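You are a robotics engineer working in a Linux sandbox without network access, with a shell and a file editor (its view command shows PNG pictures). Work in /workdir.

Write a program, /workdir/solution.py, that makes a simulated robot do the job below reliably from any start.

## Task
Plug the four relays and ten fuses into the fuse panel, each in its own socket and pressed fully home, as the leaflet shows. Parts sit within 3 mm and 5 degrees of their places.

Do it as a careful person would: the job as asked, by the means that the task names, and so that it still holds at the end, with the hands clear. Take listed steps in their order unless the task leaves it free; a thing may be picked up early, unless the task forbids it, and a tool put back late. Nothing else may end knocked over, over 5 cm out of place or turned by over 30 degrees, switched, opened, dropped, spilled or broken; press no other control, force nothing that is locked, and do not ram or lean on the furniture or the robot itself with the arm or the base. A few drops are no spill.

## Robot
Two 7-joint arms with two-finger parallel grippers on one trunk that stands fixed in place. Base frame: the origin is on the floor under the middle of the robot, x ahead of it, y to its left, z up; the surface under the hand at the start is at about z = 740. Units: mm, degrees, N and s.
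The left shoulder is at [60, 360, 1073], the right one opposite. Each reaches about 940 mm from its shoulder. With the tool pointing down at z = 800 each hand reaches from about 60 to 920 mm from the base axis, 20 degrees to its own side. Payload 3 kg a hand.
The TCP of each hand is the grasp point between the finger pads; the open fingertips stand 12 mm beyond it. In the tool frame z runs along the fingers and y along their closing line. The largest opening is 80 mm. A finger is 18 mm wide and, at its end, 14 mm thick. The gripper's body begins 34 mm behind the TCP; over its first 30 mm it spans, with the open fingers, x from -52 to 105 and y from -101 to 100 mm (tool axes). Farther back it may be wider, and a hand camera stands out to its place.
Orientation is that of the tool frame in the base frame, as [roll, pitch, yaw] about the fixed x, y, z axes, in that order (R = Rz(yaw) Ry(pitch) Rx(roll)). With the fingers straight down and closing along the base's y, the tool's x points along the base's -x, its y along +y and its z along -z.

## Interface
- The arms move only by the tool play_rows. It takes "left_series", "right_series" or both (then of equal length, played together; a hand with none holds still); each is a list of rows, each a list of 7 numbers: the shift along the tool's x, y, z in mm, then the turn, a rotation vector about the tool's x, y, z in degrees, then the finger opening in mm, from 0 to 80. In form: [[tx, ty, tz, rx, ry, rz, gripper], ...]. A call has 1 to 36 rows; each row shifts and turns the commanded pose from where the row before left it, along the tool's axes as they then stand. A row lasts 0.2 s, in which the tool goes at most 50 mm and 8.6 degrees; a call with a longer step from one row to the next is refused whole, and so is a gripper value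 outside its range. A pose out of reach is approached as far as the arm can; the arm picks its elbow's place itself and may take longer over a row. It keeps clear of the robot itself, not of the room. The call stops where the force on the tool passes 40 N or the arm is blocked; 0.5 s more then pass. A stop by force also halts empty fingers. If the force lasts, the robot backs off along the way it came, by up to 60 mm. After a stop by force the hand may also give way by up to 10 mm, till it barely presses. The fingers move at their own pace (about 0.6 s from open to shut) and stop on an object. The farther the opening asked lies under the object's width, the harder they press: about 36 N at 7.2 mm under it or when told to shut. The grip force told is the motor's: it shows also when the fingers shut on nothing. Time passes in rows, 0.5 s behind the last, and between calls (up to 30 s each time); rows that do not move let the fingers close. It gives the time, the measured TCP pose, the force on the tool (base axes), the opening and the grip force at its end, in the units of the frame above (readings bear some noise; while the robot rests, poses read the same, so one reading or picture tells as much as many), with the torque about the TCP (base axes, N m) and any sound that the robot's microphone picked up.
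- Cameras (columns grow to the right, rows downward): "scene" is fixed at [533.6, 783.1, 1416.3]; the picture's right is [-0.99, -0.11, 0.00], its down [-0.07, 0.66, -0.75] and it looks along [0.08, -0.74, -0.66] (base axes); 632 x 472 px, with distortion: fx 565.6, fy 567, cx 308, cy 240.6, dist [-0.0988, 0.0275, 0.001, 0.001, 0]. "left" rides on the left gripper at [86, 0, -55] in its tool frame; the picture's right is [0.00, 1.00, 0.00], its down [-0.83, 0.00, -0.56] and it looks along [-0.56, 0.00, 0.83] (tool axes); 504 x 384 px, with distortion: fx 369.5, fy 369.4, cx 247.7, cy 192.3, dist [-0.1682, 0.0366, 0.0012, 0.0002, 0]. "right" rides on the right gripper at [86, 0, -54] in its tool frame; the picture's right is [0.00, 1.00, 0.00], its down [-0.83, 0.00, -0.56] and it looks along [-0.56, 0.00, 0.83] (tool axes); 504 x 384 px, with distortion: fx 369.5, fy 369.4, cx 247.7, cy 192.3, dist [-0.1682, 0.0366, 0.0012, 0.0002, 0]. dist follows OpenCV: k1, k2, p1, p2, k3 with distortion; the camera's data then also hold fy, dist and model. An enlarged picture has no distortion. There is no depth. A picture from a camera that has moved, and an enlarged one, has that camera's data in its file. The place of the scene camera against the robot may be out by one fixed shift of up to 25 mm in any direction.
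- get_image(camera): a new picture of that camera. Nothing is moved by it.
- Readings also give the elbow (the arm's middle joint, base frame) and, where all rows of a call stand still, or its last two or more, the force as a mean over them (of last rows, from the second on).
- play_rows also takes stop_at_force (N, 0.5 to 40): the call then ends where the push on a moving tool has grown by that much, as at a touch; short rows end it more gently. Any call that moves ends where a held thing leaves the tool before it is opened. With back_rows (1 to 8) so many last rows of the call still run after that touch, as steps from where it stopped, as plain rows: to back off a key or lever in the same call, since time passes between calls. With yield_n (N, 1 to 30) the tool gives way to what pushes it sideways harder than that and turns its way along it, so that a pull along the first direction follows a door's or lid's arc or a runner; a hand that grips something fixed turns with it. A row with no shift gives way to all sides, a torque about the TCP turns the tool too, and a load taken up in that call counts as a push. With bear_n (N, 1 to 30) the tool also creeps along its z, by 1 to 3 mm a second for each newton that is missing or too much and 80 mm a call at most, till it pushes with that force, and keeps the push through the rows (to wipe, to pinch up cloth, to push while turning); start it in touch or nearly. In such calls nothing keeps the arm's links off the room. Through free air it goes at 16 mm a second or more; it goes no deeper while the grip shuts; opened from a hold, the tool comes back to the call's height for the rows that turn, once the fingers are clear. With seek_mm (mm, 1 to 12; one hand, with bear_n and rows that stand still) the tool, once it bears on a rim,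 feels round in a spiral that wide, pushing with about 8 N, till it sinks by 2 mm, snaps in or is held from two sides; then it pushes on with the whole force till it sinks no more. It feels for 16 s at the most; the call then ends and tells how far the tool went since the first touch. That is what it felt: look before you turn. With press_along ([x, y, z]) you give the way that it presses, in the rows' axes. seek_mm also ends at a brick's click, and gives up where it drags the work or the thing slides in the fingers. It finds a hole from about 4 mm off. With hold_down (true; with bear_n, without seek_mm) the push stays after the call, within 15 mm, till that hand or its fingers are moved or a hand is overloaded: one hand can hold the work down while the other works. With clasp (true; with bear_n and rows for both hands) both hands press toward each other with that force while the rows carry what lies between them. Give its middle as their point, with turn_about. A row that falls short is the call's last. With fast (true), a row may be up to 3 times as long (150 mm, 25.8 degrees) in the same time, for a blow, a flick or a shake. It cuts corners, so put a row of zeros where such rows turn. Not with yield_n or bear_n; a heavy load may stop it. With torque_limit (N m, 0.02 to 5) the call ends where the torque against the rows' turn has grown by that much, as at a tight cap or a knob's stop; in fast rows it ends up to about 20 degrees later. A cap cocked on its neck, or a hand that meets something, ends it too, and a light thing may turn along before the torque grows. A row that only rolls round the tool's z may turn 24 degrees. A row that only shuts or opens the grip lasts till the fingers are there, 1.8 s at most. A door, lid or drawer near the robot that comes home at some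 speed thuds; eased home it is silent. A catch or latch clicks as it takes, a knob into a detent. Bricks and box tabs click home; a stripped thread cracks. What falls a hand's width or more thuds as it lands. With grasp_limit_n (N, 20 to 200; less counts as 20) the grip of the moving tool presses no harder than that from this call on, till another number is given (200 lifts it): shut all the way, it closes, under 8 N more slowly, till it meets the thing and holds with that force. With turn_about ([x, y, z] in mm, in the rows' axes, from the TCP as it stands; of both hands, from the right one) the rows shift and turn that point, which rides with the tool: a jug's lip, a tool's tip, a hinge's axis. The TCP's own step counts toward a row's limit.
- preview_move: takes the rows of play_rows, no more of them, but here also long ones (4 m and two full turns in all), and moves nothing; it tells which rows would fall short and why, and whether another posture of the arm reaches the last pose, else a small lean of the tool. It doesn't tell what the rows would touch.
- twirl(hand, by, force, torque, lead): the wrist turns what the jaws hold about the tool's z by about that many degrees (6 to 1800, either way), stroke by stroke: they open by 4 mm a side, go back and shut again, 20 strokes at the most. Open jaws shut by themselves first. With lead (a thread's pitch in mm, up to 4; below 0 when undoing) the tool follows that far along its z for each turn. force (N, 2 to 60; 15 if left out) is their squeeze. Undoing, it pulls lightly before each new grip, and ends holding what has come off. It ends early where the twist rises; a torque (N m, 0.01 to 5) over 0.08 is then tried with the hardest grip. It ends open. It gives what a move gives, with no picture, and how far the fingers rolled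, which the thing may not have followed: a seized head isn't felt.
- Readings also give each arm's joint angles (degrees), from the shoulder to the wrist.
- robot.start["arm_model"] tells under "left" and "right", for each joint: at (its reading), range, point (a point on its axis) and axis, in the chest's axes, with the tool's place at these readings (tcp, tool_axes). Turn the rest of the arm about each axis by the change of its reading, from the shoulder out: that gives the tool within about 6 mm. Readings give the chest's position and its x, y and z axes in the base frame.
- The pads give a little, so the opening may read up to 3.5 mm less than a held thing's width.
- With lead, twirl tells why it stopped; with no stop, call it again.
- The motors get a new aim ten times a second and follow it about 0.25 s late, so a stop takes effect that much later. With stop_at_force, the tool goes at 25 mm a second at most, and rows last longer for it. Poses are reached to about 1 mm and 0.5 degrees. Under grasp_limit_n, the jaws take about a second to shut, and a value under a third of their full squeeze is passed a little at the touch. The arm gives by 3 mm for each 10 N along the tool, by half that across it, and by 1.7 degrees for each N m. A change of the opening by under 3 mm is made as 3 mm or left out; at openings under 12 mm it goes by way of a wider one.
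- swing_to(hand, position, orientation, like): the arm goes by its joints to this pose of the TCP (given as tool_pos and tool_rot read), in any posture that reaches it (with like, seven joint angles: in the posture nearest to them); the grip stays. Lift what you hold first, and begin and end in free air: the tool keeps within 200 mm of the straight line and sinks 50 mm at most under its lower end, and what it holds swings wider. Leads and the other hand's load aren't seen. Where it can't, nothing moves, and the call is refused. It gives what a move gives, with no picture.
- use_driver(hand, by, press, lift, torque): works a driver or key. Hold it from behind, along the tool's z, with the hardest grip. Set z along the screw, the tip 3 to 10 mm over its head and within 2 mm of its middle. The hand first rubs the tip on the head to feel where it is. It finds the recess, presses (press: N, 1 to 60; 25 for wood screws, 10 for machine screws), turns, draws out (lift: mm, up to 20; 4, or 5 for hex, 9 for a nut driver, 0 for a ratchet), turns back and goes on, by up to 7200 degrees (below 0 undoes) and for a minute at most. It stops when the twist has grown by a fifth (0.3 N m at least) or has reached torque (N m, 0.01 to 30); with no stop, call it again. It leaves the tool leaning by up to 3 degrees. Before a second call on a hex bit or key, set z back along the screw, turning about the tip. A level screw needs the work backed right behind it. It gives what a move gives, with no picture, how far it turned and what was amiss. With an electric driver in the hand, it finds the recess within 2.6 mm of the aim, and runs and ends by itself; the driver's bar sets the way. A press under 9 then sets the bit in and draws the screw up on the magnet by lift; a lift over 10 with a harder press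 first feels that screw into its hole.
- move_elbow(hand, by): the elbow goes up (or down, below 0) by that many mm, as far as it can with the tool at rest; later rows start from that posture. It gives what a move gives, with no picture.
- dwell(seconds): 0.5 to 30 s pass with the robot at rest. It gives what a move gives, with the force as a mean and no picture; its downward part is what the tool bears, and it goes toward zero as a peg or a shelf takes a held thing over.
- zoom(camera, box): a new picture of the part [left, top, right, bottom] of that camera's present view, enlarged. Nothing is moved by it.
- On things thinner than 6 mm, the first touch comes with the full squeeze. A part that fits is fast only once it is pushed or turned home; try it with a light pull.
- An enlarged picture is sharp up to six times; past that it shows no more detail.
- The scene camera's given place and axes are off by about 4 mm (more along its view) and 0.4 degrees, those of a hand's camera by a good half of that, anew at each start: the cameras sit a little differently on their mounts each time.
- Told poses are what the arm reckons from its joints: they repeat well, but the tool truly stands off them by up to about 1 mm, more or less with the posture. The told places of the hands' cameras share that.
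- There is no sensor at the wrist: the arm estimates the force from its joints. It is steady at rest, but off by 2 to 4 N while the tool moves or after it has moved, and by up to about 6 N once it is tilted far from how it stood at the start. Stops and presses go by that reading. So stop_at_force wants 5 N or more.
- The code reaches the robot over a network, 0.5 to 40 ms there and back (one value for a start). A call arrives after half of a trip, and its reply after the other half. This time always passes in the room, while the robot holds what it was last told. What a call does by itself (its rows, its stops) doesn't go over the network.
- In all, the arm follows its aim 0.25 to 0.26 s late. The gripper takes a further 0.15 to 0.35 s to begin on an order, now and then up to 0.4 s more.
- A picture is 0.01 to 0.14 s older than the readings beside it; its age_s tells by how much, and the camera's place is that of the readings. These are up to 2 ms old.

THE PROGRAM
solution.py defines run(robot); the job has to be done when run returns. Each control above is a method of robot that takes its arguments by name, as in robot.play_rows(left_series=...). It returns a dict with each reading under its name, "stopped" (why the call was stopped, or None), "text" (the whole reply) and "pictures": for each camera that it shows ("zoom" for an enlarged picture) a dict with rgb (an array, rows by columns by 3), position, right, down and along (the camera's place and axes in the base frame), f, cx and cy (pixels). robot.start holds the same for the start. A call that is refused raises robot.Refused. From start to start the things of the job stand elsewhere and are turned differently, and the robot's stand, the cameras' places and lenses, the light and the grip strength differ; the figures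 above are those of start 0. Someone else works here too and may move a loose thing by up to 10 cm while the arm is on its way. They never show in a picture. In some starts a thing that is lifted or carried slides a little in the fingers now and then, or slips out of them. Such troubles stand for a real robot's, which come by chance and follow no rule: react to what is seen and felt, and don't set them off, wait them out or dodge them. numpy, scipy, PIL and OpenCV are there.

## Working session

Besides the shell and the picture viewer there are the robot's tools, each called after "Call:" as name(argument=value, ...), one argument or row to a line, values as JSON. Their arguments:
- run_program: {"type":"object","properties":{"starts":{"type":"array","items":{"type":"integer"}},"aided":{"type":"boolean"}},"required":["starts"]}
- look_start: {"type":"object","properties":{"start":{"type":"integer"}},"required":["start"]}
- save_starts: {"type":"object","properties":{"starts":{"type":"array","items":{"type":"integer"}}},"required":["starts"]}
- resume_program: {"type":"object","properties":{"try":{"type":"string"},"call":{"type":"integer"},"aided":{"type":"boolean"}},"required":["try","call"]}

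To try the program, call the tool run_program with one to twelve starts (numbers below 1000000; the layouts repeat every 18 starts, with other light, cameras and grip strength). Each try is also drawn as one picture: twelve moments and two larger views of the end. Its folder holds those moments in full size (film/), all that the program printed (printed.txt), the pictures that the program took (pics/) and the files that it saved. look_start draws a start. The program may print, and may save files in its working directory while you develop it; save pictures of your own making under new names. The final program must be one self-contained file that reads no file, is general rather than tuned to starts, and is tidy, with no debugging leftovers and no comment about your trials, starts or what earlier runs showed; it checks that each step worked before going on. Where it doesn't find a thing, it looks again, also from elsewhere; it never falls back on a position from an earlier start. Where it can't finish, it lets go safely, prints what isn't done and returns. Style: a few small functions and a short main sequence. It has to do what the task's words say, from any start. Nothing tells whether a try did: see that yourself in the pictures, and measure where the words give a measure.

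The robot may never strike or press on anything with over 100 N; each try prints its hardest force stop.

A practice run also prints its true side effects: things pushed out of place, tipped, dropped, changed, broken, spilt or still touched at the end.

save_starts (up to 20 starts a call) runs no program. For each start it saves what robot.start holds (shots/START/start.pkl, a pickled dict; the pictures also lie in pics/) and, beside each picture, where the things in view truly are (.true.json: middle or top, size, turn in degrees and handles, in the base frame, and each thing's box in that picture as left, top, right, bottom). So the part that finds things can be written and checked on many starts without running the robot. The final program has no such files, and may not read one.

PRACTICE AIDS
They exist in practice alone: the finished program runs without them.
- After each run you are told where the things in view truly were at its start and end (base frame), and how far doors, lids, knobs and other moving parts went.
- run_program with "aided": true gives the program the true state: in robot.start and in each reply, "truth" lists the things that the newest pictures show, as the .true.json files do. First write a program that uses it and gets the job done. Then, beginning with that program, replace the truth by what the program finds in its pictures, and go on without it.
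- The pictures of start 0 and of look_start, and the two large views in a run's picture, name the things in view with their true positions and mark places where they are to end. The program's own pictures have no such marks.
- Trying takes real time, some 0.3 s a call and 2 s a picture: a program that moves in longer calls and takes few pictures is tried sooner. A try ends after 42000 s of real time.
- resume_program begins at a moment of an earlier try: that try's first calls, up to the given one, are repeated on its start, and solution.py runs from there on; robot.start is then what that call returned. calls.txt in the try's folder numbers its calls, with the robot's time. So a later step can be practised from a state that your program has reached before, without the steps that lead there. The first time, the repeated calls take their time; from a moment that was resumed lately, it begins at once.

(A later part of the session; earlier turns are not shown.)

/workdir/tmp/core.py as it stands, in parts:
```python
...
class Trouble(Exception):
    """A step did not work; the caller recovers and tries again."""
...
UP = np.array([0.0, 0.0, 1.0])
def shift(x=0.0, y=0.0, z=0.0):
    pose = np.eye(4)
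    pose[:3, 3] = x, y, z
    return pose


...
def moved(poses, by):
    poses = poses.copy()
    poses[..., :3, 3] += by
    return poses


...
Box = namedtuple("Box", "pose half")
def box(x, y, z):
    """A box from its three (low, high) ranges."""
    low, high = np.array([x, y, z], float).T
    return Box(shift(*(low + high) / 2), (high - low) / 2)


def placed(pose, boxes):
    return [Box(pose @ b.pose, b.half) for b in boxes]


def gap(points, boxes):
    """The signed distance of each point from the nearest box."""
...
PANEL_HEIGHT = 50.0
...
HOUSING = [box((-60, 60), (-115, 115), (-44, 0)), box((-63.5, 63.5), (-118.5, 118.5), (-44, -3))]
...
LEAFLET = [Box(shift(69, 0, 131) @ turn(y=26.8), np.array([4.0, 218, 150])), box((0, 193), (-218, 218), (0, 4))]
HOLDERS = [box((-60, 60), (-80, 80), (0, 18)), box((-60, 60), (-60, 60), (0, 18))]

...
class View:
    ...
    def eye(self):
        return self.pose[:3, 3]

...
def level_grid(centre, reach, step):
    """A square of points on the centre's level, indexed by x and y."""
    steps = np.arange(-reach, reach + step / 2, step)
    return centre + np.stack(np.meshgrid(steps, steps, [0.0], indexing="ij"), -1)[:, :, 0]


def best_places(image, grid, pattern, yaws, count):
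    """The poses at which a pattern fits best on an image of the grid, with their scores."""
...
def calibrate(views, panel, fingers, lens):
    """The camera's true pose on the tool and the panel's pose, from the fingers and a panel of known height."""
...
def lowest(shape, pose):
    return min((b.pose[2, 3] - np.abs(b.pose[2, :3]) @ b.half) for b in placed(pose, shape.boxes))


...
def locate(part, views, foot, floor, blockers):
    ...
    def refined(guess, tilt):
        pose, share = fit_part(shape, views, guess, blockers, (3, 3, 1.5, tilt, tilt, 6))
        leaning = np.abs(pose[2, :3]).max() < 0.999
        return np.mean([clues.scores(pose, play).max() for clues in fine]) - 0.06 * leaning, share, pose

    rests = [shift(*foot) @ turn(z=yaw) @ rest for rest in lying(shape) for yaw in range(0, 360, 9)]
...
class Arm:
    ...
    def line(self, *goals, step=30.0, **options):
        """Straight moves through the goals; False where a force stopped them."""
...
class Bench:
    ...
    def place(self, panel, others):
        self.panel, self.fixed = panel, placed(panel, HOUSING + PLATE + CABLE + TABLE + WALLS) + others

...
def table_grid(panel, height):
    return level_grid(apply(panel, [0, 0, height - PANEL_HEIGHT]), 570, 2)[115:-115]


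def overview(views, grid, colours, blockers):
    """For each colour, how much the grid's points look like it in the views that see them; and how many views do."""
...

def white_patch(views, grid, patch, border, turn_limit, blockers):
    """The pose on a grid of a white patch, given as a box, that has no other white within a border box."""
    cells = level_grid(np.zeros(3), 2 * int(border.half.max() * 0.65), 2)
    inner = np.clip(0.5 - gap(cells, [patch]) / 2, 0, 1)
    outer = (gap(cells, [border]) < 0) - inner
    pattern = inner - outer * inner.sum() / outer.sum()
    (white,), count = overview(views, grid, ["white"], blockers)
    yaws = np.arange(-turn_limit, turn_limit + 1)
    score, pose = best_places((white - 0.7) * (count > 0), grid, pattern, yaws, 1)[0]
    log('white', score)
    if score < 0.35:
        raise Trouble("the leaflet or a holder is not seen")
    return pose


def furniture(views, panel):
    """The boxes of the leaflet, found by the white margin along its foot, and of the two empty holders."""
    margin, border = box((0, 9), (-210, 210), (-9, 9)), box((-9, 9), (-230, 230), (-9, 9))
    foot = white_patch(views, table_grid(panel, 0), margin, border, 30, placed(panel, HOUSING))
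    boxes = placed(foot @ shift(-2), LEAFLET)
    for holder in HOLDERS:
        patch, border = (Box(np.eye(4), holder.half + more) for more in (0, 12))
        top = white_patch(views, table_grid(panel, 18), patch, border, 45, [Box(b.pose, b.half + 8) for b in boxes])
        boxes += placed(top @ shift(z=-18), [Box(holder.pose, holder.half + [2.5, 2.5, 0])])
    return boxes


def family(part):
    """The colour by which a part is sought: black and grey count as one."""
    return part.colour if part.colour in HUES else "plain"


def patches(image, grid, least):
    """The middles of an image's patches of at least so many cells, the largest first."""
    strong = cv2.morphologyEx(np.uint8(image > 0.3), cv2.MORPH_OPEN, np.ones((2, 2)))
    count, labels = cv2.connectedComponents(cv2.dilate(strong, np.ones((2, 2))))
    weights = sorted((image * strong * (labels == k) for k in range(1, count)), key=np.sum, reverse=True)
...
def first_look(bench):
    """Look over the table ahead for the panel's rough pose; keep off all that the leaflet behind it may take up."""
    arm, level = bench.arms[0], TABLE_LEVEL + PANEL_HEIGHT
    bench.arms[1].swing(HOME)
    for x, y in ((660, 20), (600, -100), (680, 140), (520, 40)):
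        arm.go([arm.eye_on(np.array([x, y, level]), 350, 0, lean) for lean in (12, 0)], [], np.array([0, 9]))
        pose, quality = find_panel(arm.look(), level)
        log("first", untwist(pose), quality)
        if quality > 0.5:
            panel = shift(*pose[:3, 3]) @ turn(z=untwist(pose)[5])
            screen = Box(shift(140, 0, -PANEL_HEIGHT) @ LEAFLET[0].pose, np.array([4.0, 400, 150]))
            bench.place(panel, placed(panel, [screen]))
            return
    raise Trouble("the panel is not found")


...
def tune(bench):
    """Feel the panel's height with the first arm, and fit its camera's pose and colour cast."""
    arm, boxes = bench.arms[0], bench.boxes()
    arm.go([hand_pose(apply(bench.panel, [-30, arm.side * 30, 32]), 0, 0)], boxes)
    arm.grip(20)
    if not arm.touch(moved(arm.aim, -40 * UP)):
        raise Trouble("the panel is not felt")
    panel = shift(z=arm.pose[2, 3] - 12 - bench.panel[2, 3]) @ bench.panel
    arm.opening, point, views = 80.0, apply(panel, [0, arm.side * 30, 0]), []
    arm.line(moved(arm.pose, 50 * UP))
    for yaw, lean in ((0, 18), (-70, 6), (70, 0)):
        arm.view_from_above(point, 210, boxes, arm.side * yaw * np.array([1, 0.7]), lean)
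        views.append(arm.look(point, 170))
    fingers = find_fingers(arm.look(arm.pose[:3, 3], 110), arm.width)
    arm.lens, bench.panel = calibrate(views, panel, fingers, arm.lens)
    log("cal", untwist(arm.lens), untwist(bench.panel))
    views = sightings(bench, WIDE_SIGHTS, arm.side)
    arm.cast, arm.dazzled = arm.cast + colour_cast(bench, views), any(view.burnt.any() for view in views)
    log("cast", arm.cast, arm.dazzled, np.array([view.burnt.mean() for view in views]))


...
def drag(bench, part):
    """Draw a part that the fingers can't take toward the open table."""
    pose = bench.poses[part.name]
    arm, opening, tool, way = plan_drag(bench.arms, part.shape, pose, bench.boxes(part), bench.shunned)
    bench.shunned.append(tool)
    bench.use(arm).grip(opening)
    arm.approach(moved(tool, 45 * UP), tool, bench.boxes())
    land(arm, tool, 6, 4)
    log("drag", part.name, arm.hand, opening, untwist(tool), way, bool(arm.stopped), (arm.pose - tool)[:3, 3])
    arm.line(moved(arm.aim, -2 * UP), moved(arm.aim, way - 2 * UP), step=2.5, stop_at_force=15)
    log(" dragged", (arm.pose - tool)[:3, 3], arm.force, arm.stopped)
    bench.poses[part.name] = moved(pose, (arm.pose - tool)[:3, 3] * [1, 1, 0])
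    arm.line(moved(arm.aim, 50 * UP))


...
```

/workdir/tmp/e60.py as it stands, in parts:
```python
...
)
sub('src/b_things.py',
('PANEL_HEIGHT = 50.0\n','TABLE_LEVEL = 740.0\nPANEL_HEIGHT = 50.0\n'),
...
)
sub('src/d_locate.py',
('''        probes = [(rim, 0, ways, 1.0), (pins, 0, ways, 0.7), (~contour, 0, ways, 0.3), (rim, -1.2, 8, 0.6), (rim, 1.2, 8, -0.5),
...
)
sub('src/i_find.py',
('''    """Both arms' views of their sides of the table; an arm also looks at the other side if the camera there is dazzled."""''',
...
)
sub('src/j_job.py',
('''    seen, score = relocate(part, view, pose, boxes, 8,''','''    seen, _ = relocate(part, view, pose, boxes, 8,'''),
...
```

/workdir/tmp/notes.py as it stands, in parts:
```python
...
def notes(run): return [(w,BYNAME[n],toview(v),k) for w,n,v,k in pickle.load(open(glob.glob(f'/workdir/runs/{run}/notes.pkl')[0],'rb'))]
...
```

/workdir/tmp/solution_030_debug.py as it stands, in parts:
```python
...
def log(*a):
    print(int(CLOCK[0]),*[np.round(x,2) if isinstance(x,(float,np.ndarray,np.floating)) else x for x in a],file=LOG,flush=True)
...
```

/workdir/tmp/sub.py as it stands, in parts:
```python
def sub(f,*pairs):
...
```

View /workdir/tmp/v.png

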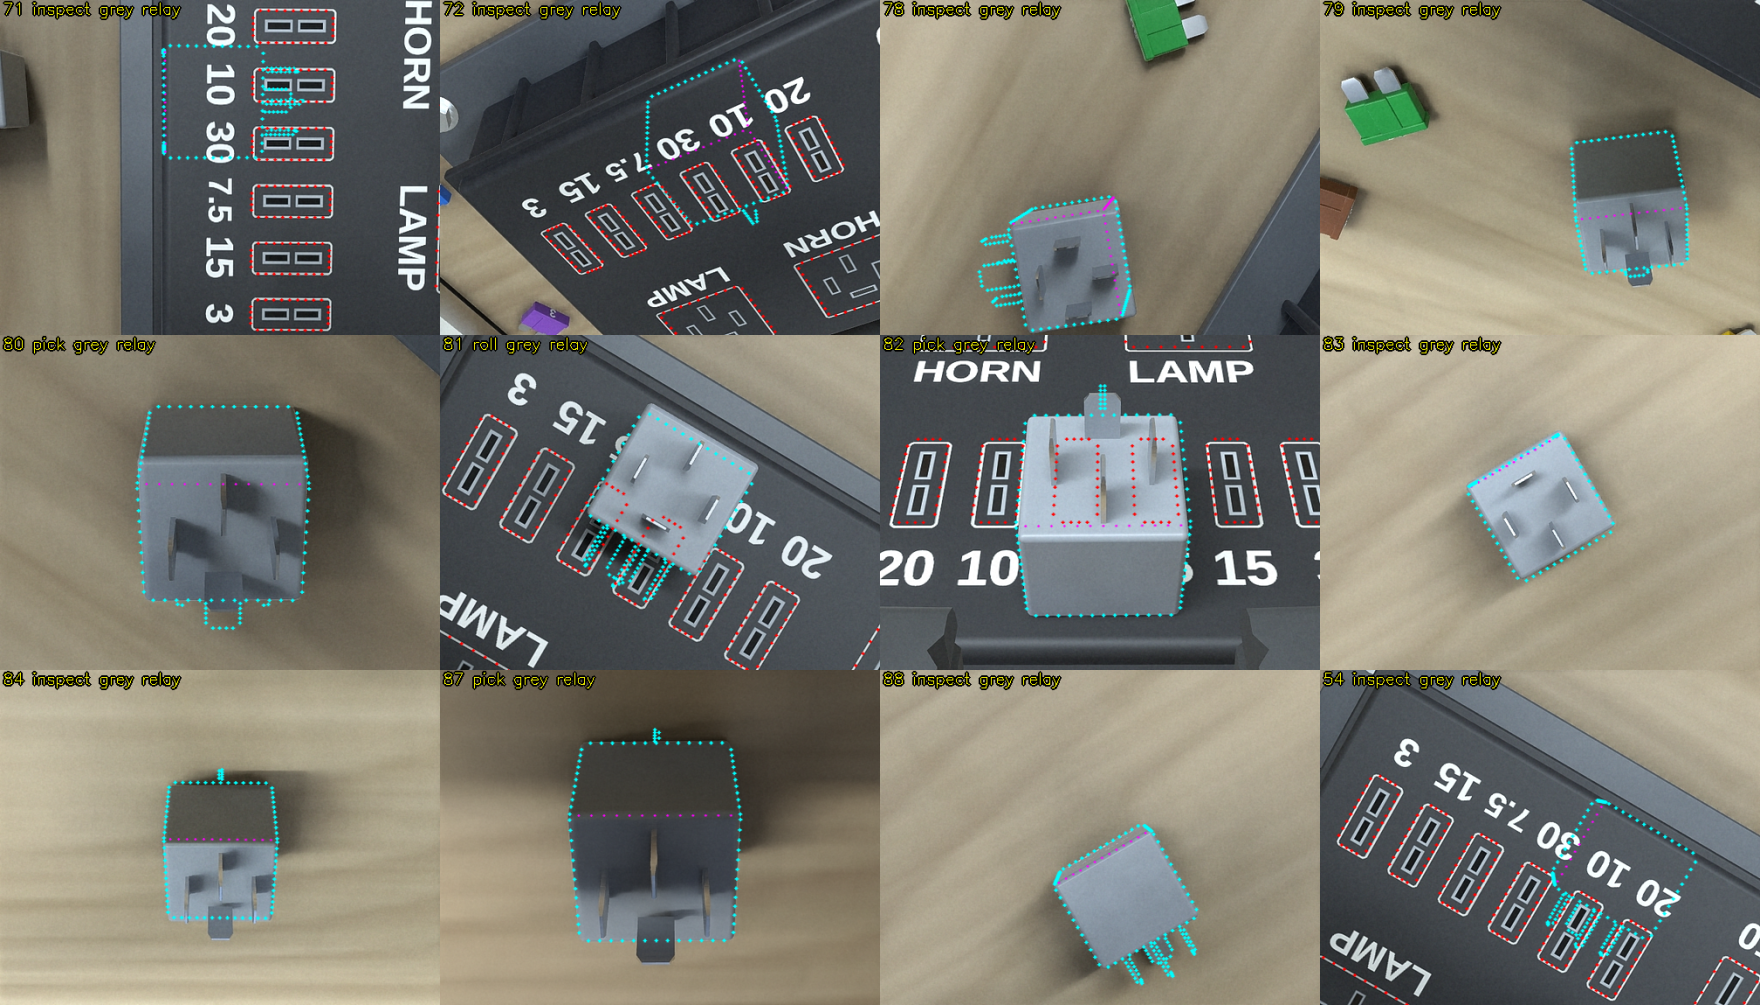

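```bash
cd /workdir && cat tmp/sub.py; grep -H " inspect " runs/02[2-9]*/log.txt runs/03*/log.txt | python -c "
import sys,re
import numpy as np
n=0
for l in sys.stdin:
    m=re.search(r'runs/(\S+)/log.txt:(\d+) inspect .* -> (.*?) \[(.*?)\] \[(.*?)\] (\S+) (\S+) (\S+) (\S+) \[(.*?)\]',l)
    run,t,name,mid,ax,sc,sh,col,shade,off=m.groups(); sc=float(sc); sh=float(sh); off=np.array(off.split(),float); ax=np.array(ax.split(),float)
    if sc<0.6 or sh<0.55: continue
    n+=1
    if sc<1.05 or np.hypot(*off[:2])>(17 if 'relay' in name else 13 if 'maxi' in name else 8.5) or abs(ax[2])>.9: print(run,t,name,mid,ax,sc,sh,col,off)
print(n)
"
```

```text
def sub(f,*pairs):
    s=open(f).read()
    for a,b in pairs:
        if isinstance(a,tuple):
            i=s.index(a[0]); j=s.index(a[1],i) if a[1] else len(s); s=s[:i]+b+s[j:]
        else:
            assert a in s,(f,a); s=s.replace(a,b)
    open(f,'w').write(s)
022_start111 986 red blade fuse 655.8   10.14 799.57 [ 0.3   0.03 -0.95] 0.69 0.65 0.71 [-2.85  5.37  9.33]
022_start111 1118 red blade fuse 651.21  17.14 801.08 [-1.    0.04 -0.04] 0.84 0.72 0.51 [ 9.67  4.44 10.84]
022_start111 1154 red blade fuse 654.8   16.4  805.62 [-0.01 -0.02  1.  ] 0.78 0.9 0 [ 3.59 -0.74 15.38]
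022_start112 717 yellow relay  769.96 -210.26  752.73 [ 0.  0. -1.] 1.56 0.96 0.93 [-6.54  3.09 12.48]
022_start112 795 yellow relay  770.23 -156.06  752.92 [ 0. -0. -1.] 1.86 0.91 0.93 [-0.27 -0.06 12.67]
022_start112 835 yellow relay  784.78 -104.23  752.75 [ 0.  0. -1.] 1.92 0.95 0.93 [-0.22 -1.43 12.49]
022_start112 878 yellow relay  758.62 -150.92  752.99 [-0.  0. -1.] 1.95 0.96 0.94 [ 0.72 -0.32 12.74]
022_start112 917 yellow relay  759.13 -204.46  753.48 [-0.06  0.01 -1.  ] 1.64 0.87 0.96 [ 0.13  1.54 13.22]
022_start112 955 yellow relay  759.76 -150.48  753.55 [ 0. -0. -1.] 1.83 0.95 0.96 [-0.34  0.02 13.3 ]
022_start112 994 yellow relay  760.22 -205.39  753.42 [ 0. -0. -1.] 1.89 0.97 0.96 [-0.08 -0.49 13.17]
022_start112 1031 yellow relay  760.51 -150.77  753.54 [ 0. -0. -1.] 1.59 0.96 0.96 [-0.29  0.03 13.29]
022_start112 1070 yellow relay  761.62 -205.49  753.56 [ 0.  0. -1.] 1.58 0.96 0.96 [ 0.82 -0.19 13.31]
022_start112 1109 yellow relay  761.99 -151.15  753.5  [ 0.  0. -1.] 1.85 0.96 0.96 [-0.71 -0.45 13.25]
022_start112 1611 brown blade fuse 430.86 -73.87 742.63 [ 0.  1. -0.] 1.38 0.86 0.99 [6.56 7.32 2.37]
022_start112 1692 blue blade fuse 753.64 -26.56 749.31 [-0.    1.   -0.02] 0.83 0.97 0.91 [-7.6   5.87  3.05]
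022_start113 470 grey relay 440.57 233.92 755.17 [-0.02  1.   -0.01] 0.72 0.75 0 [ 6.18 15.69 14.56]
022_start113 1000 yellow blade fuse  398.88 -143.44  742.84 [ 0.02  1.   -0.01] 1.53 0.98 1.0 [-12.14  -3.55   2.23]
022_start114 1128 blue blade fuse 601.31  44.67 802.82 [-1.    0.02  0.03] 0.82 0.8 0.82 [ 9.66  5.82 12.68]
022_start115 545 yellow blade fuse 759.42 265.74 746.87 [ 0.02  0.04 -1.  ] 0.77 0.86 0 [7.05 2.25 6.94]
022_start118 166 blue blade fuse 595.69 -39.62 749.4  [ 0.36  0.   -0.93] 1.33 0.96 0.84 [-1.92 -1.32  9.4 ]
022_start118 1076 yellow blade fuse 660.16 -18.34 799.73 [0.05 0.01 1.  ] 1.43 0.86 0.97 [-0.55  0.12  9.73]
023_start121 374 red blade fuse  606.85 -132.57  740.43 [-0.02  0.99 -0.15] 0.98 0.81 1.0 [-2.58 -2.64 -0.32]
023_start121 555 black relay 737.79 -66.27 802.91 [-0.  1. -0.] 0.65 0.84 0.92 [-17.85  16.53  12.17]
023_start122 649 yellow relay 778.55 588.55 753.59 [1. 0. 0.] 1.94 0.94 1.0 [22.36 26.87 13.55]
023_start130 1346 blue blade fuse 778.95 -58.22 743.15 [ 0.  1. -0.] 1.52 0.94 0.99 [3.22 8.24 2.47]
023_start136 165 blue blade fuse 595.06 -38.4  749.42 [ 0.35  0.01 -0.94] 1.46 0.98 0.84 [-2.75 -0.77  9.03]
023_start137 125 black relay 606.84 104.82 753.6  [-0.02 -1.    0.01] 0.64 0.6 0.5 [-7.84 -5.37 13.9 ]
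023_start137 180 green blade fuse 822.76 -28.85 745.03 [-0.01  0.99 -0.14] 0.78 0.88 0.99 [ 0.49 -1.28  5.33]
023_start137 679 yellow blade fuse 815.37 242.85 747.31 [-0.  0. -1.] 0.86 0.83 0 [ 5.56 -2.28  7.61]
023_start137 970 green maxi fuse 831.65 120.23 746.41 [ 0.2   0.98 -0.04] 1.48 0.82 1.0 [  4.04 -18.76   6.71]
029_start1031 1206 blue blade fuse 549.3  -50.58 746.65 [-0.01  0.   -1.  ] 1.39 0.94 0.72 [-1.77  0.54  6.09]
029_start124 854 yellow blade fuse  657.73 -131.57  748.65 [ 0.  1. -0.] 1.02 0.99 1.0 [2.15 9.71 2.09]
029_start124 876 yellow blade fuse  657.63 -131.8   748.44 [ 0.  1. -0.] 1.03 0.99 1.0 [-2.68  1.2   1.89]
029_start124 891 yellow blade fuse 612.51 -86.93 794.23 [-0.03  1.   -0.01] 0.6 0.72 None [-9.28  9.67  3.67]
029_start124 1128 yellow blade fuse 624.46 -91.6  796.89 [ 0.  0. -1.] 0.75 0.76 0.63 [4.02 4.05 6.34]
029_start124 1523 yellow blade fuse  658.54 -131.71  747.92 [-0.01  1.   -0.04] 0.98 0.98 0.99 [-1.87 -0.83  1.36]
029_start124 1553 yellow blade fuse 605.97 -73.21 796.64 [-0.  0. -1.] 0.75 0.72 None [4.54 6.84 6.08]
029_start124 1691 yellow blade fuse 624.66 -91.75 800.21 [-0.  0. -1.] 0.81 0.72 0.72 [4.67 3.9  9.66]
030_start124 370 black relay 395.41 135.26 754.2  [ 0. -1. -0.] 1.73 0.94 0.92 [ 10.19 -17.28  13.57]
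030_start124 391 yellow relay 596.96 386.53 755.05 [-0. -1.  0.] 0.8 0.82 None [-10.59  17.73  14.42]
030_start1999 482 yellow blade fuse 506.61 237.57 755.56 [-1.   -0.02 -0.04] 0.64 0.62 0.98 [-5.73 -7.88 15.11]
030_start1999 494 green relay 562.87 185.99 752.52 [-0.  0. -1.] 1.67 0.96 0.86 [ 1.01  4.3  12.08]
030_start2002 1251 blue blade fuse  764.91 -102.69  746.41 [-0.24  0.94 -0.25] 1.47 0.92 0.98 [2.76 8.85 6.1 ]
030_start2008 256 blue blade fuse 596.57 -39.55 749.39 [ 0.36  0.   -0.93] 1.22 0.95 0.72 [-1.8  -1.01  9.03]
030_start2009 258 green blade fuse 822.69 -27.85 744.79 [ 0.06  0.96 -0.29] 0.76 1.0 0.99 [-0.34 -1.23  5.  ]
030_start2009 1197 yellow blade fuse 764.32 -14.31 803.17 [ 0.  0. -1.] 1.01 0.66 None [ 8.36 -8.86 13.45]
030_start2011 547 grey relay  690.88 -156.03  806.04 [-0.  1. -0.] 1.38 0.94 1.0 [-13.72 -13.46  15.09]
030_start2012 499 grey relay 775.04 313.21 753.95 [ 0. -1. -0.] 1.52 0.69 0.99 [-16.1   -9.71  13.48]
030_start2012 566 green maxi fuse 707.83 178.05 803.04 [-0.02  0.11  0.99] 0.8 0.74 None [  5.04 -11.91  12.58]
032_start3010 291 black relay 767.63 265.69 754.66 [-0.   -1.    0.01] 0.95 0.89 1.0 [-3.14 -7.07 14.45]
033_start3015 595 grey relay 330.81  31.6  753.02 [ 0. -0. -1.] 1.64 0.89 0.95 [15.11  6.01 12.77]
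033_start3015 906 grey relay 462.15  39.09 752.79 [0.99 0.01 0.12] 0.8 0.58 0.95 [  5.76 -24.8   12.55]
033_start3015 995 grey relay 360.72 199.44 751.62 [0.01 0.   1.  ] 1.29 0.93 0.79 [ 0.12 -0.1  11.38]
033_start3016 264 blue blade fuse 596.79 -39.07 748.93 [ 0.38 -0.03 -0.93] 1.36 0.93 0.9 [-2.49 -0.24  8.29]
033_start3017 1144 yellow blade fuse 762.09 -15.09 796.6  [-0.  0. -1.] 1.02 0.67 0.68 [ 6.72 -8.11  6.42]
033_start3017 1533 green blade fuse 825.04 -92.99 744.49 [-0.02  0.97 -0.25] 1.34 0.96 1.0 [ 1.57 12.91  4.29]
033_start3018 512 grey relay 673.82 227.79 752.47 [ 0.01 -0.03  1.  ] 1.43 0.89 0.99 [-15.54  -8.28  12.2 ]
033_start3018 741 yellow relay 416.6  258.01 752.89 [ 0.  0. -1.] 1.85 0.93 0.97 [ 3.18  1.26 12.62]
033_start3021 521 green relay 382.23 138.87 753.83 [ 1. -0.  0.] 1.8 0.93 0.85 [ 15.16 -22.71  13.3 ]
033_start3022 410 brown blade fuse  401.26 -113.72  742.19 [ 0.  1. -0.] 0.96 0.95 0.98 [-0.57  0.02  1.86]
033_start3023 318 yellow relay 552.25 121.61 754.52 [-0.02 -1.    0.01] 0.87 0.59 0.5 [-3.55 -2.74 14.11]
884
```

```bash
cd /workdir && export OMP_NUM_THREADS=1 OPENBLAS_NUM_THREADS=1 && cp -r src tmp/src_v2 && python - <<'E'
import sys; sys.path.insert(0,'tmp')
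from sub import sub
sub('src/b_things.py',("HOLDERS = [","LEAFLET_ZONE = [Box(shift(140, 0, -PANEL_HEIGHT) @ LEAFLET[0].pose, np.array([4.0, 400, 150]))]\nHOLDERS = ["))
sub('src/i_find.py',
("""            screen = Box(shift(140, 0, -PANEL_HEIGHT) @ LEAFLET[0].pose, np.array([4.0, 400, 150]))
            bench.place(panel, placed(panel, [screen]))
""","""            bench.place(panel, placed(panel, LEAFLET_ZONE))
"""),
("""    arm.lens, bench.panel = calibrate(views, panel, fingers, arm.lens)
""","""    arm.lens, panel = calibrate(views, panel, fingers, arm.lens)
    bench.place(panel, placed(panel, LEAFLET_ZONE))
"""),
(("def white_patch","def family"),'''def white_patch(views, grid, patch, border, turn_limit, blockers):
    """The score and pose on a grid of a white patch, given as a box, that has no other white within a border box."""
    cells = level_grid(np.zeros(3), 2 * int(border.half.max() * 0.65), 2)
    inner = np.clip(0.5 - gap(cells, [patch]) / 2, 0, 1)
    outer = (gap(cells, [border]) < 0) - inner
    pattern = inner - outer * inner.sum() / outer.sum()
    (white,), count = overview(views, grid, ["white"], blockers)
    return best_places((white - 0.7) * (count > 0), grid, pattern, np.arange(-turn_limit, turn_limit + 1), 1)[0]


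def find_holders(views, panel, holders, boxes):
    """Seek the empty holders in this order, clear of the boxes: their scores, and the boxes with theirs added."""
    scores = []
    for holder in holders:
        patch, border = (Box(np.eye(4), holder.half + more) for more in (0, 12))
        taken = [Box(b.pose, b.half + 8) for b in boxes]
        score, top = white_patch(views, table_grid(panel, 18), patch, border, 45, taken)
        scores.append(score)
        boxes = boxes + placed(top @ shift(z=-18), [Box(holder.pose, holder.half + [2.5, 2.5, 0])])
    return scores, boxes


def furniture(views, panel):
    """The boxes of the leaflet, found by the white margin along its foot, and of the two holders."""
    margin, border = box((0, 9), (-210, 210), (-9, 9)), box((-9, 9), (-230, 230), (-9, 9))
    score, foot = white_patch(views, table_grid(panel, 0), margin, border, 30, placed(panel, HOUSING))
    leaflet = placed(foot @ shift(-2), LEAFLET)
    tries = [find_holders(views, panel, order, leaflet) for order in itertools.permutations(HOLDERS)]
    scores, boxes = max(tries, key=lambda found: sum(found[0]))
    log('white', score, np.array([t[0] for t in tries]).ravel())
    if min(score, *scores) < 0.35:
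        raise Trouble("the leaflet or a holder is not seen")
    return boxes


'''))
sub('src/d_locate.py',
("""        leaning = np.abs(pose[2, :3]).max() < 0.999
        return np.mean([clues.scores(pose, play).max() for clues in fine]) - 0.06 * leaning, share, pose
""","""        doubt = 0.06 * (np.abs(pose[2, :3]).max() < 0.999) + 0.1 * max(floor - 3 - lowest(shape, pose), 0)
        return np.mean([clues.scores(pose, play).max() for clues in fine]) - doubt, share, pose
"""))
sub('src/j_job.py',
("""    arm.line(moved(arm.aim, -2 * UP), moved(arm.aim, way - 2 * UP), step=2.5, stop_at_force=15)
""","""    if arm.pose[2, 3] > tool[2, 3] + 8:
        raise Trouble("the fingers met something")
    arm.line(moved(arm.aim, -2 * UP), moved(arm.aim, way - 2 * UP), step=2.5, stop_at_force=15)
"""))
E
cat > tmp/t52.py <<'E'
from notes import *
from t11 import Pool
import core
def job(f):
    run=f.split('/')[-2]; L=[]; core.log=lambda *a: L.append(' '.join(str(np.round(x,2)) if not isinstance(x,str) else x for x in a))
    N=[n for n in notes(run) if n[0]=='survey']
    if not N: return run
    V=[n[2] for n in N]; panel=N[0][3]['panel']; t=time.time()
    try: B=furniture(V,panel)
    except Trouble as e: return run+str(e)
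    return f"{run} {L} {[(inv(panel)@b.pose)[:2,3].round() for b in B[-2:]]} {[b.half[1] for b in B[-2:]]} {time.time()-t:.1f}s"
if __name__=='__main__':
    for o in Pool(2).imap(job,sorted(glob.glob('/workdir/runs/03[03]*/notes.pkl'))): print(o,flush=True)
E
cd tmp; python t52.py; grep -h "^[0-9]* drag " ../runs/0[23]*/log.txt | tail -30
```

```text
030_start124 ['white 0.92 [0.86 0.79 0.79 0.86]'] [array([  -3., -276.]), array([ -1., 254.])] [np.float64(82.5), np.float64(62.5)] 12.6s
030_start1999 ['white 0.9 [0.86 0.79 0.79 0.86]'] [array([  0., 256.]), array([  -2., -274.])] [np.float64(62.5), np.float64(82.5)] 10.4s
030_start2000 ['white 0.94 [0.83 0.76 0.76 0.83]'] [array([ -2., 256.]), array([  -2., -274.])] [np.float64(62.5), np.float64(82.5)] 10.2s
030_start2001 ['white 0.9 [0.86 0.8  0.8  0.86]'] [array([  -3., -274.]), array([ -1., 254.])] [np.float64(82.5), np.float64(62.5)] 10.0s
030_start2002 ['white 0.93 [0.85 0.77 0.77 0.85]'] [array([  -3., -274.]), array([ -2., 256.])] [np.float64(82.5), np.float64(62.5)] 10.6s
030_start2005 ['white 0.89 [0.9  0.82 0.82 0.9 ]'] [array([ -16., -304.]), array([  0., 256.])] [np.float64(82.5), np.float64(62.5)] 10.3s
030_start2008 ['white 0.94 [0.83 0.71 0.71 0.83]'] [array([   1., -274.]), array([ -1., 256.])] [np.float64(82.5), np.float64(62.5)] 10.7s
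030_start2009 ['white 0.88 [0.88 0.81 0.81 0.88]'] [array([  0., 256.]), array([  -2., -274.])] [np.float64(62.5), np.float64(82.5)] 12.5s
030_start2011 ['white 0.93 [0.86 0.81 0.81 0.86]'] [array([  -3., -274.]), array([ -2., 256.])] [np.float64(82.5), np.float64(62.5)] 10.5s
030_start2012 ['white 0.94 [0.92 0.82 0.82 0.92]'] [array([   1., -276.]), array([ -1., 254.])] [np.float64(82.5), np.float64(62.5)] 10.5s
030_start2014 ['white 0.94 [0.85 0.8  0.8  0.85]'] [array([  -2., -274.]), array([  0., 256.])] [np.float64(82.5), np.float64(62.5)] 10.0s
033_start3009 ['white 0.91 [0.89 0.8  0.8  0.89]'] [array([  -2., -276.]), array([  0., 256.])] [np.float64(82.5), np.float64(62.5)] 10.3s
033_start3015 ['white 0.89 [0.88 0.8  0.8  0.88]'] [array([ -1., 256.]), array([   1., -272.])] [np.float64(62.5), np.float64(82.5)] 10.3s
033_start3016 ['white 0.93 [0.87 0.79 0.79 0.87]'] [array([  -3., -274.]), array([  1., 256.])] [np.float64(82.5), np.float64(62.5)] 10.2s
033_start3017 ['white 0.92 [0.83 0.77 0.77 0.83]'] [array([  -1., -274.]), array([  1., 256.])] [np.float64(82.5), np.float64(62.5)] 10.3s
033_start3018 ['white 0.93 [0.93 0.82 0.82 0.93]'] [array([  0., 256.]), array([  -0., -274.])] [np.float64(62.5), np.float64(82.5)] 10.9s
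033_start3019 ['white 0.91 [0.91 0.82 0.82 0.91]'] [array([  -2., -274.]), array([ -2., 256.])] [np.float64(82.5), np.float64(62.5)] 10.1s
033_start3020 ['white 0.93 [0.83 0.77 0.77 0.83]'] [array([   0., -274.]), array([ -0., 254.])] [np.float64(82.5), np.float64(62.5)] 10.0s
033_start3021 ['white 0.79 [0.89 0.84 0.84 0.89]'] [array([  1., 254.]), array([  -3., -274.])] [np.float64(62.5), np.float64(82.5)] 8.4s
033_start3022 ['white 0.74 [0.61 0.37 0.73 0.46]'] [array([ -2., 254.]), array([-14., 258.])] [np.float64(62.5), np.float64(82.5)] 8.8s
033_start3023 ['white 0.77 [0.63 0.46 0.81 0.55]'] [array([ -1., 256.]), array([   1., -276.])] [np.float64(62.5), np.float64(82.5)] 10.6s
1120 drag blue blade fuse right 0 [762.12 -39.44 763.36   0.   180.     0.  ] [ 20.71 -77.27   0.  ] True [0.18 0.24 0.44]
342 drag black relay left 0 [909.34 287.31 778.13 116.4  116.4   20.53] [-80.   0.   0.] True [0.46 0.39 6.17]
800 drag green maxi fuse right 80 [ 835.08 -357.59  761.53 -127.28  127.28    0.  ] [-69.28 -40.     0.  ] False [ 1.52  0.29 -0.63]
1239 drag blue blade fuse right 0 [768.97 -43.39 764.8   -0.   175.64  -6.51] [ -0. -80.   0.] False [ 1.03  0.39 -0.  ]
807 drag green maxi fuse right 0 [764.22 -51.95 766.76   0.   180.     0.  ] [ -0. -80.   0.] True [0.88 0.35 1.04]
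822 drag green maxi fuse left 80 [830.57  29.22 780.46  -0.   164.62 -20.53] [ 0. 40.  0.] False [ 0.53  0.08 -2.26]
889 drag green maxi fuse left 80 [819.1  142.98 771.54 -23.36 177.44   9.3 ] [ 0. 80.  0.] False [ 0.7  -0.68 -1.54]
982 drag green maxi fuse left 80 [ 826.05  182.13  764.8  -174.69  -23.     -7.33] [ 0. 80.  0.] True [ 0.75  0.07 -0.3 ]
1072 drag green maxi fuse left 0 [833.06 164.1  761.21 153.13  88.41   8.03] [ 0. 80.  0.] True [ 0.94 -0.5   2.09]
1141 drag green maxi fuse left 0 [847.27 185.84 762.89 136.54 104.77  14.35] [-69.28  40.     0.  ] True [0.33 0.06 0.81]
1499 drag green blade fuse right 80 [828.02 -74.85 762.58 179.01  -0.    18.82] [ -0. -80.   0.] False [ 0.78  0.45 -1.08]
1579 drag green blade fuse right 0 [ 825.61  -97.96  760.43 -161.3    66.81  -16.95] [-77.27 -20.71   0.  ] True [0.99 0.46 2.97]
1657 drag green blade fuse right 0 [ 833.3   -94.57  762.05 -120.95  120.95  -12.71] [-10.35 -38.64   0.  ] True [0.2  0.37 0.65]
1805 drag blue blade fuse right 0 [863.49 -98.13 758.81  -0.   160.    -0.  ] [-28.28 -28.28   0.  ] True [0.71 0.63 1.79]
892 drag orange maxi fuse left 0 [767.02  56.79 771.97   0.   180.     0.  ] [ 0. 40.  0.] False [-0.12  0.01 -3.37]
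1282 drag green blade fuse right 0 [834.5  -30.13 759.47 -61.68 148.9   10.88] [-40.   -69.28   0.  ] True [0.6  0.13 0.53]
839 drag green maxi fuse right 80 [ 834.52 -359.08  760.66 -127.28  127.28    0.  ] [-69.28 -40.     0.  ] True [ 0.68 -0.02 -0.56]
1179 drag blue blade fuse right 0 [761.93 -39.18 763.19   0.   180.     0.  ] [ -0. -80.   0.] True [ 0.27 -0.32  1.01]
1283 drag purple blade fuse left 80 [587.41  49.01 765.11  23.49 178.46  -0.  ] [-77.27  20.71   0.  ] False [-0.11 -0.11 -1.81]
808 drag green maxi fuse right 80 [ 834.21 -359.52  760.7  -127.28  127.28    0.  ] [-69.28 -40.     0.  ] True [ 0.79  0.22 -0.7 ]
806 drag green maxi fuse right 0 [764.3  -52.56 767.03   0.   180.     0.  ] [ -0. -80.   0.] True [ 0.5  -0.14  1.37]
913 drag green maxi fuse left 80 [830.78  28.2  781.2   -0.   164.62 -20.53] [ 0. 40.  0.] True [ 0.12  0.2  -2.1 ]
986 drag green maxi fuse left 80 [824.03  46.04 795.13  21.86 166.07 -52.36] [ 0. 80.  0.] False [ 0.27  0.36 -1.73]
1066 drag green maxi fuse left 80 [815.51 136.06 767.57 -23.49 178.46   0.  ] [20.71 77.27  0.  ] True [ 0.49  0.04 -0.97]
1177 drag green maxi fuse left 80 [852.05 159.2  766.23  21.94 166.65   2.31] [ 0. 80.  0.] True [-0.25 -0.2   0.17]
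1519 drag green blade fuse right 80 [828.5  -75.85 762.57 179.01  -0.    18.82] [ -0. -80.   0.] True [ 0.4   0.55 -1.07]
1685 drag blue blade fuse right 0 [863.87 -98.65 759.22  -0.   160.    -0.  ] [-28.28 -28.28   0.  ] True [0.43 0.45 0.88]
758 drag orange maxi fuse left 0 [766.89  56.75 771.33   0.   180.     0.  ] [ 0. 40.  0.] False [ 0.21  0.35 -4.43]
1153 drag green blade fuse right 0 [833.92 -29.74 759.07 -61.68 148.9   10.88] [-40.   -69.28   0.  ] False [0.88 0.14 0.33]
1633 drag purple blade fuse right 0 [ 625.01 -186.11  757.33  -90.    155.88    0.  ] [-69.28 -40.     0.  ] True [-0.31 -0.39 12.97]
```

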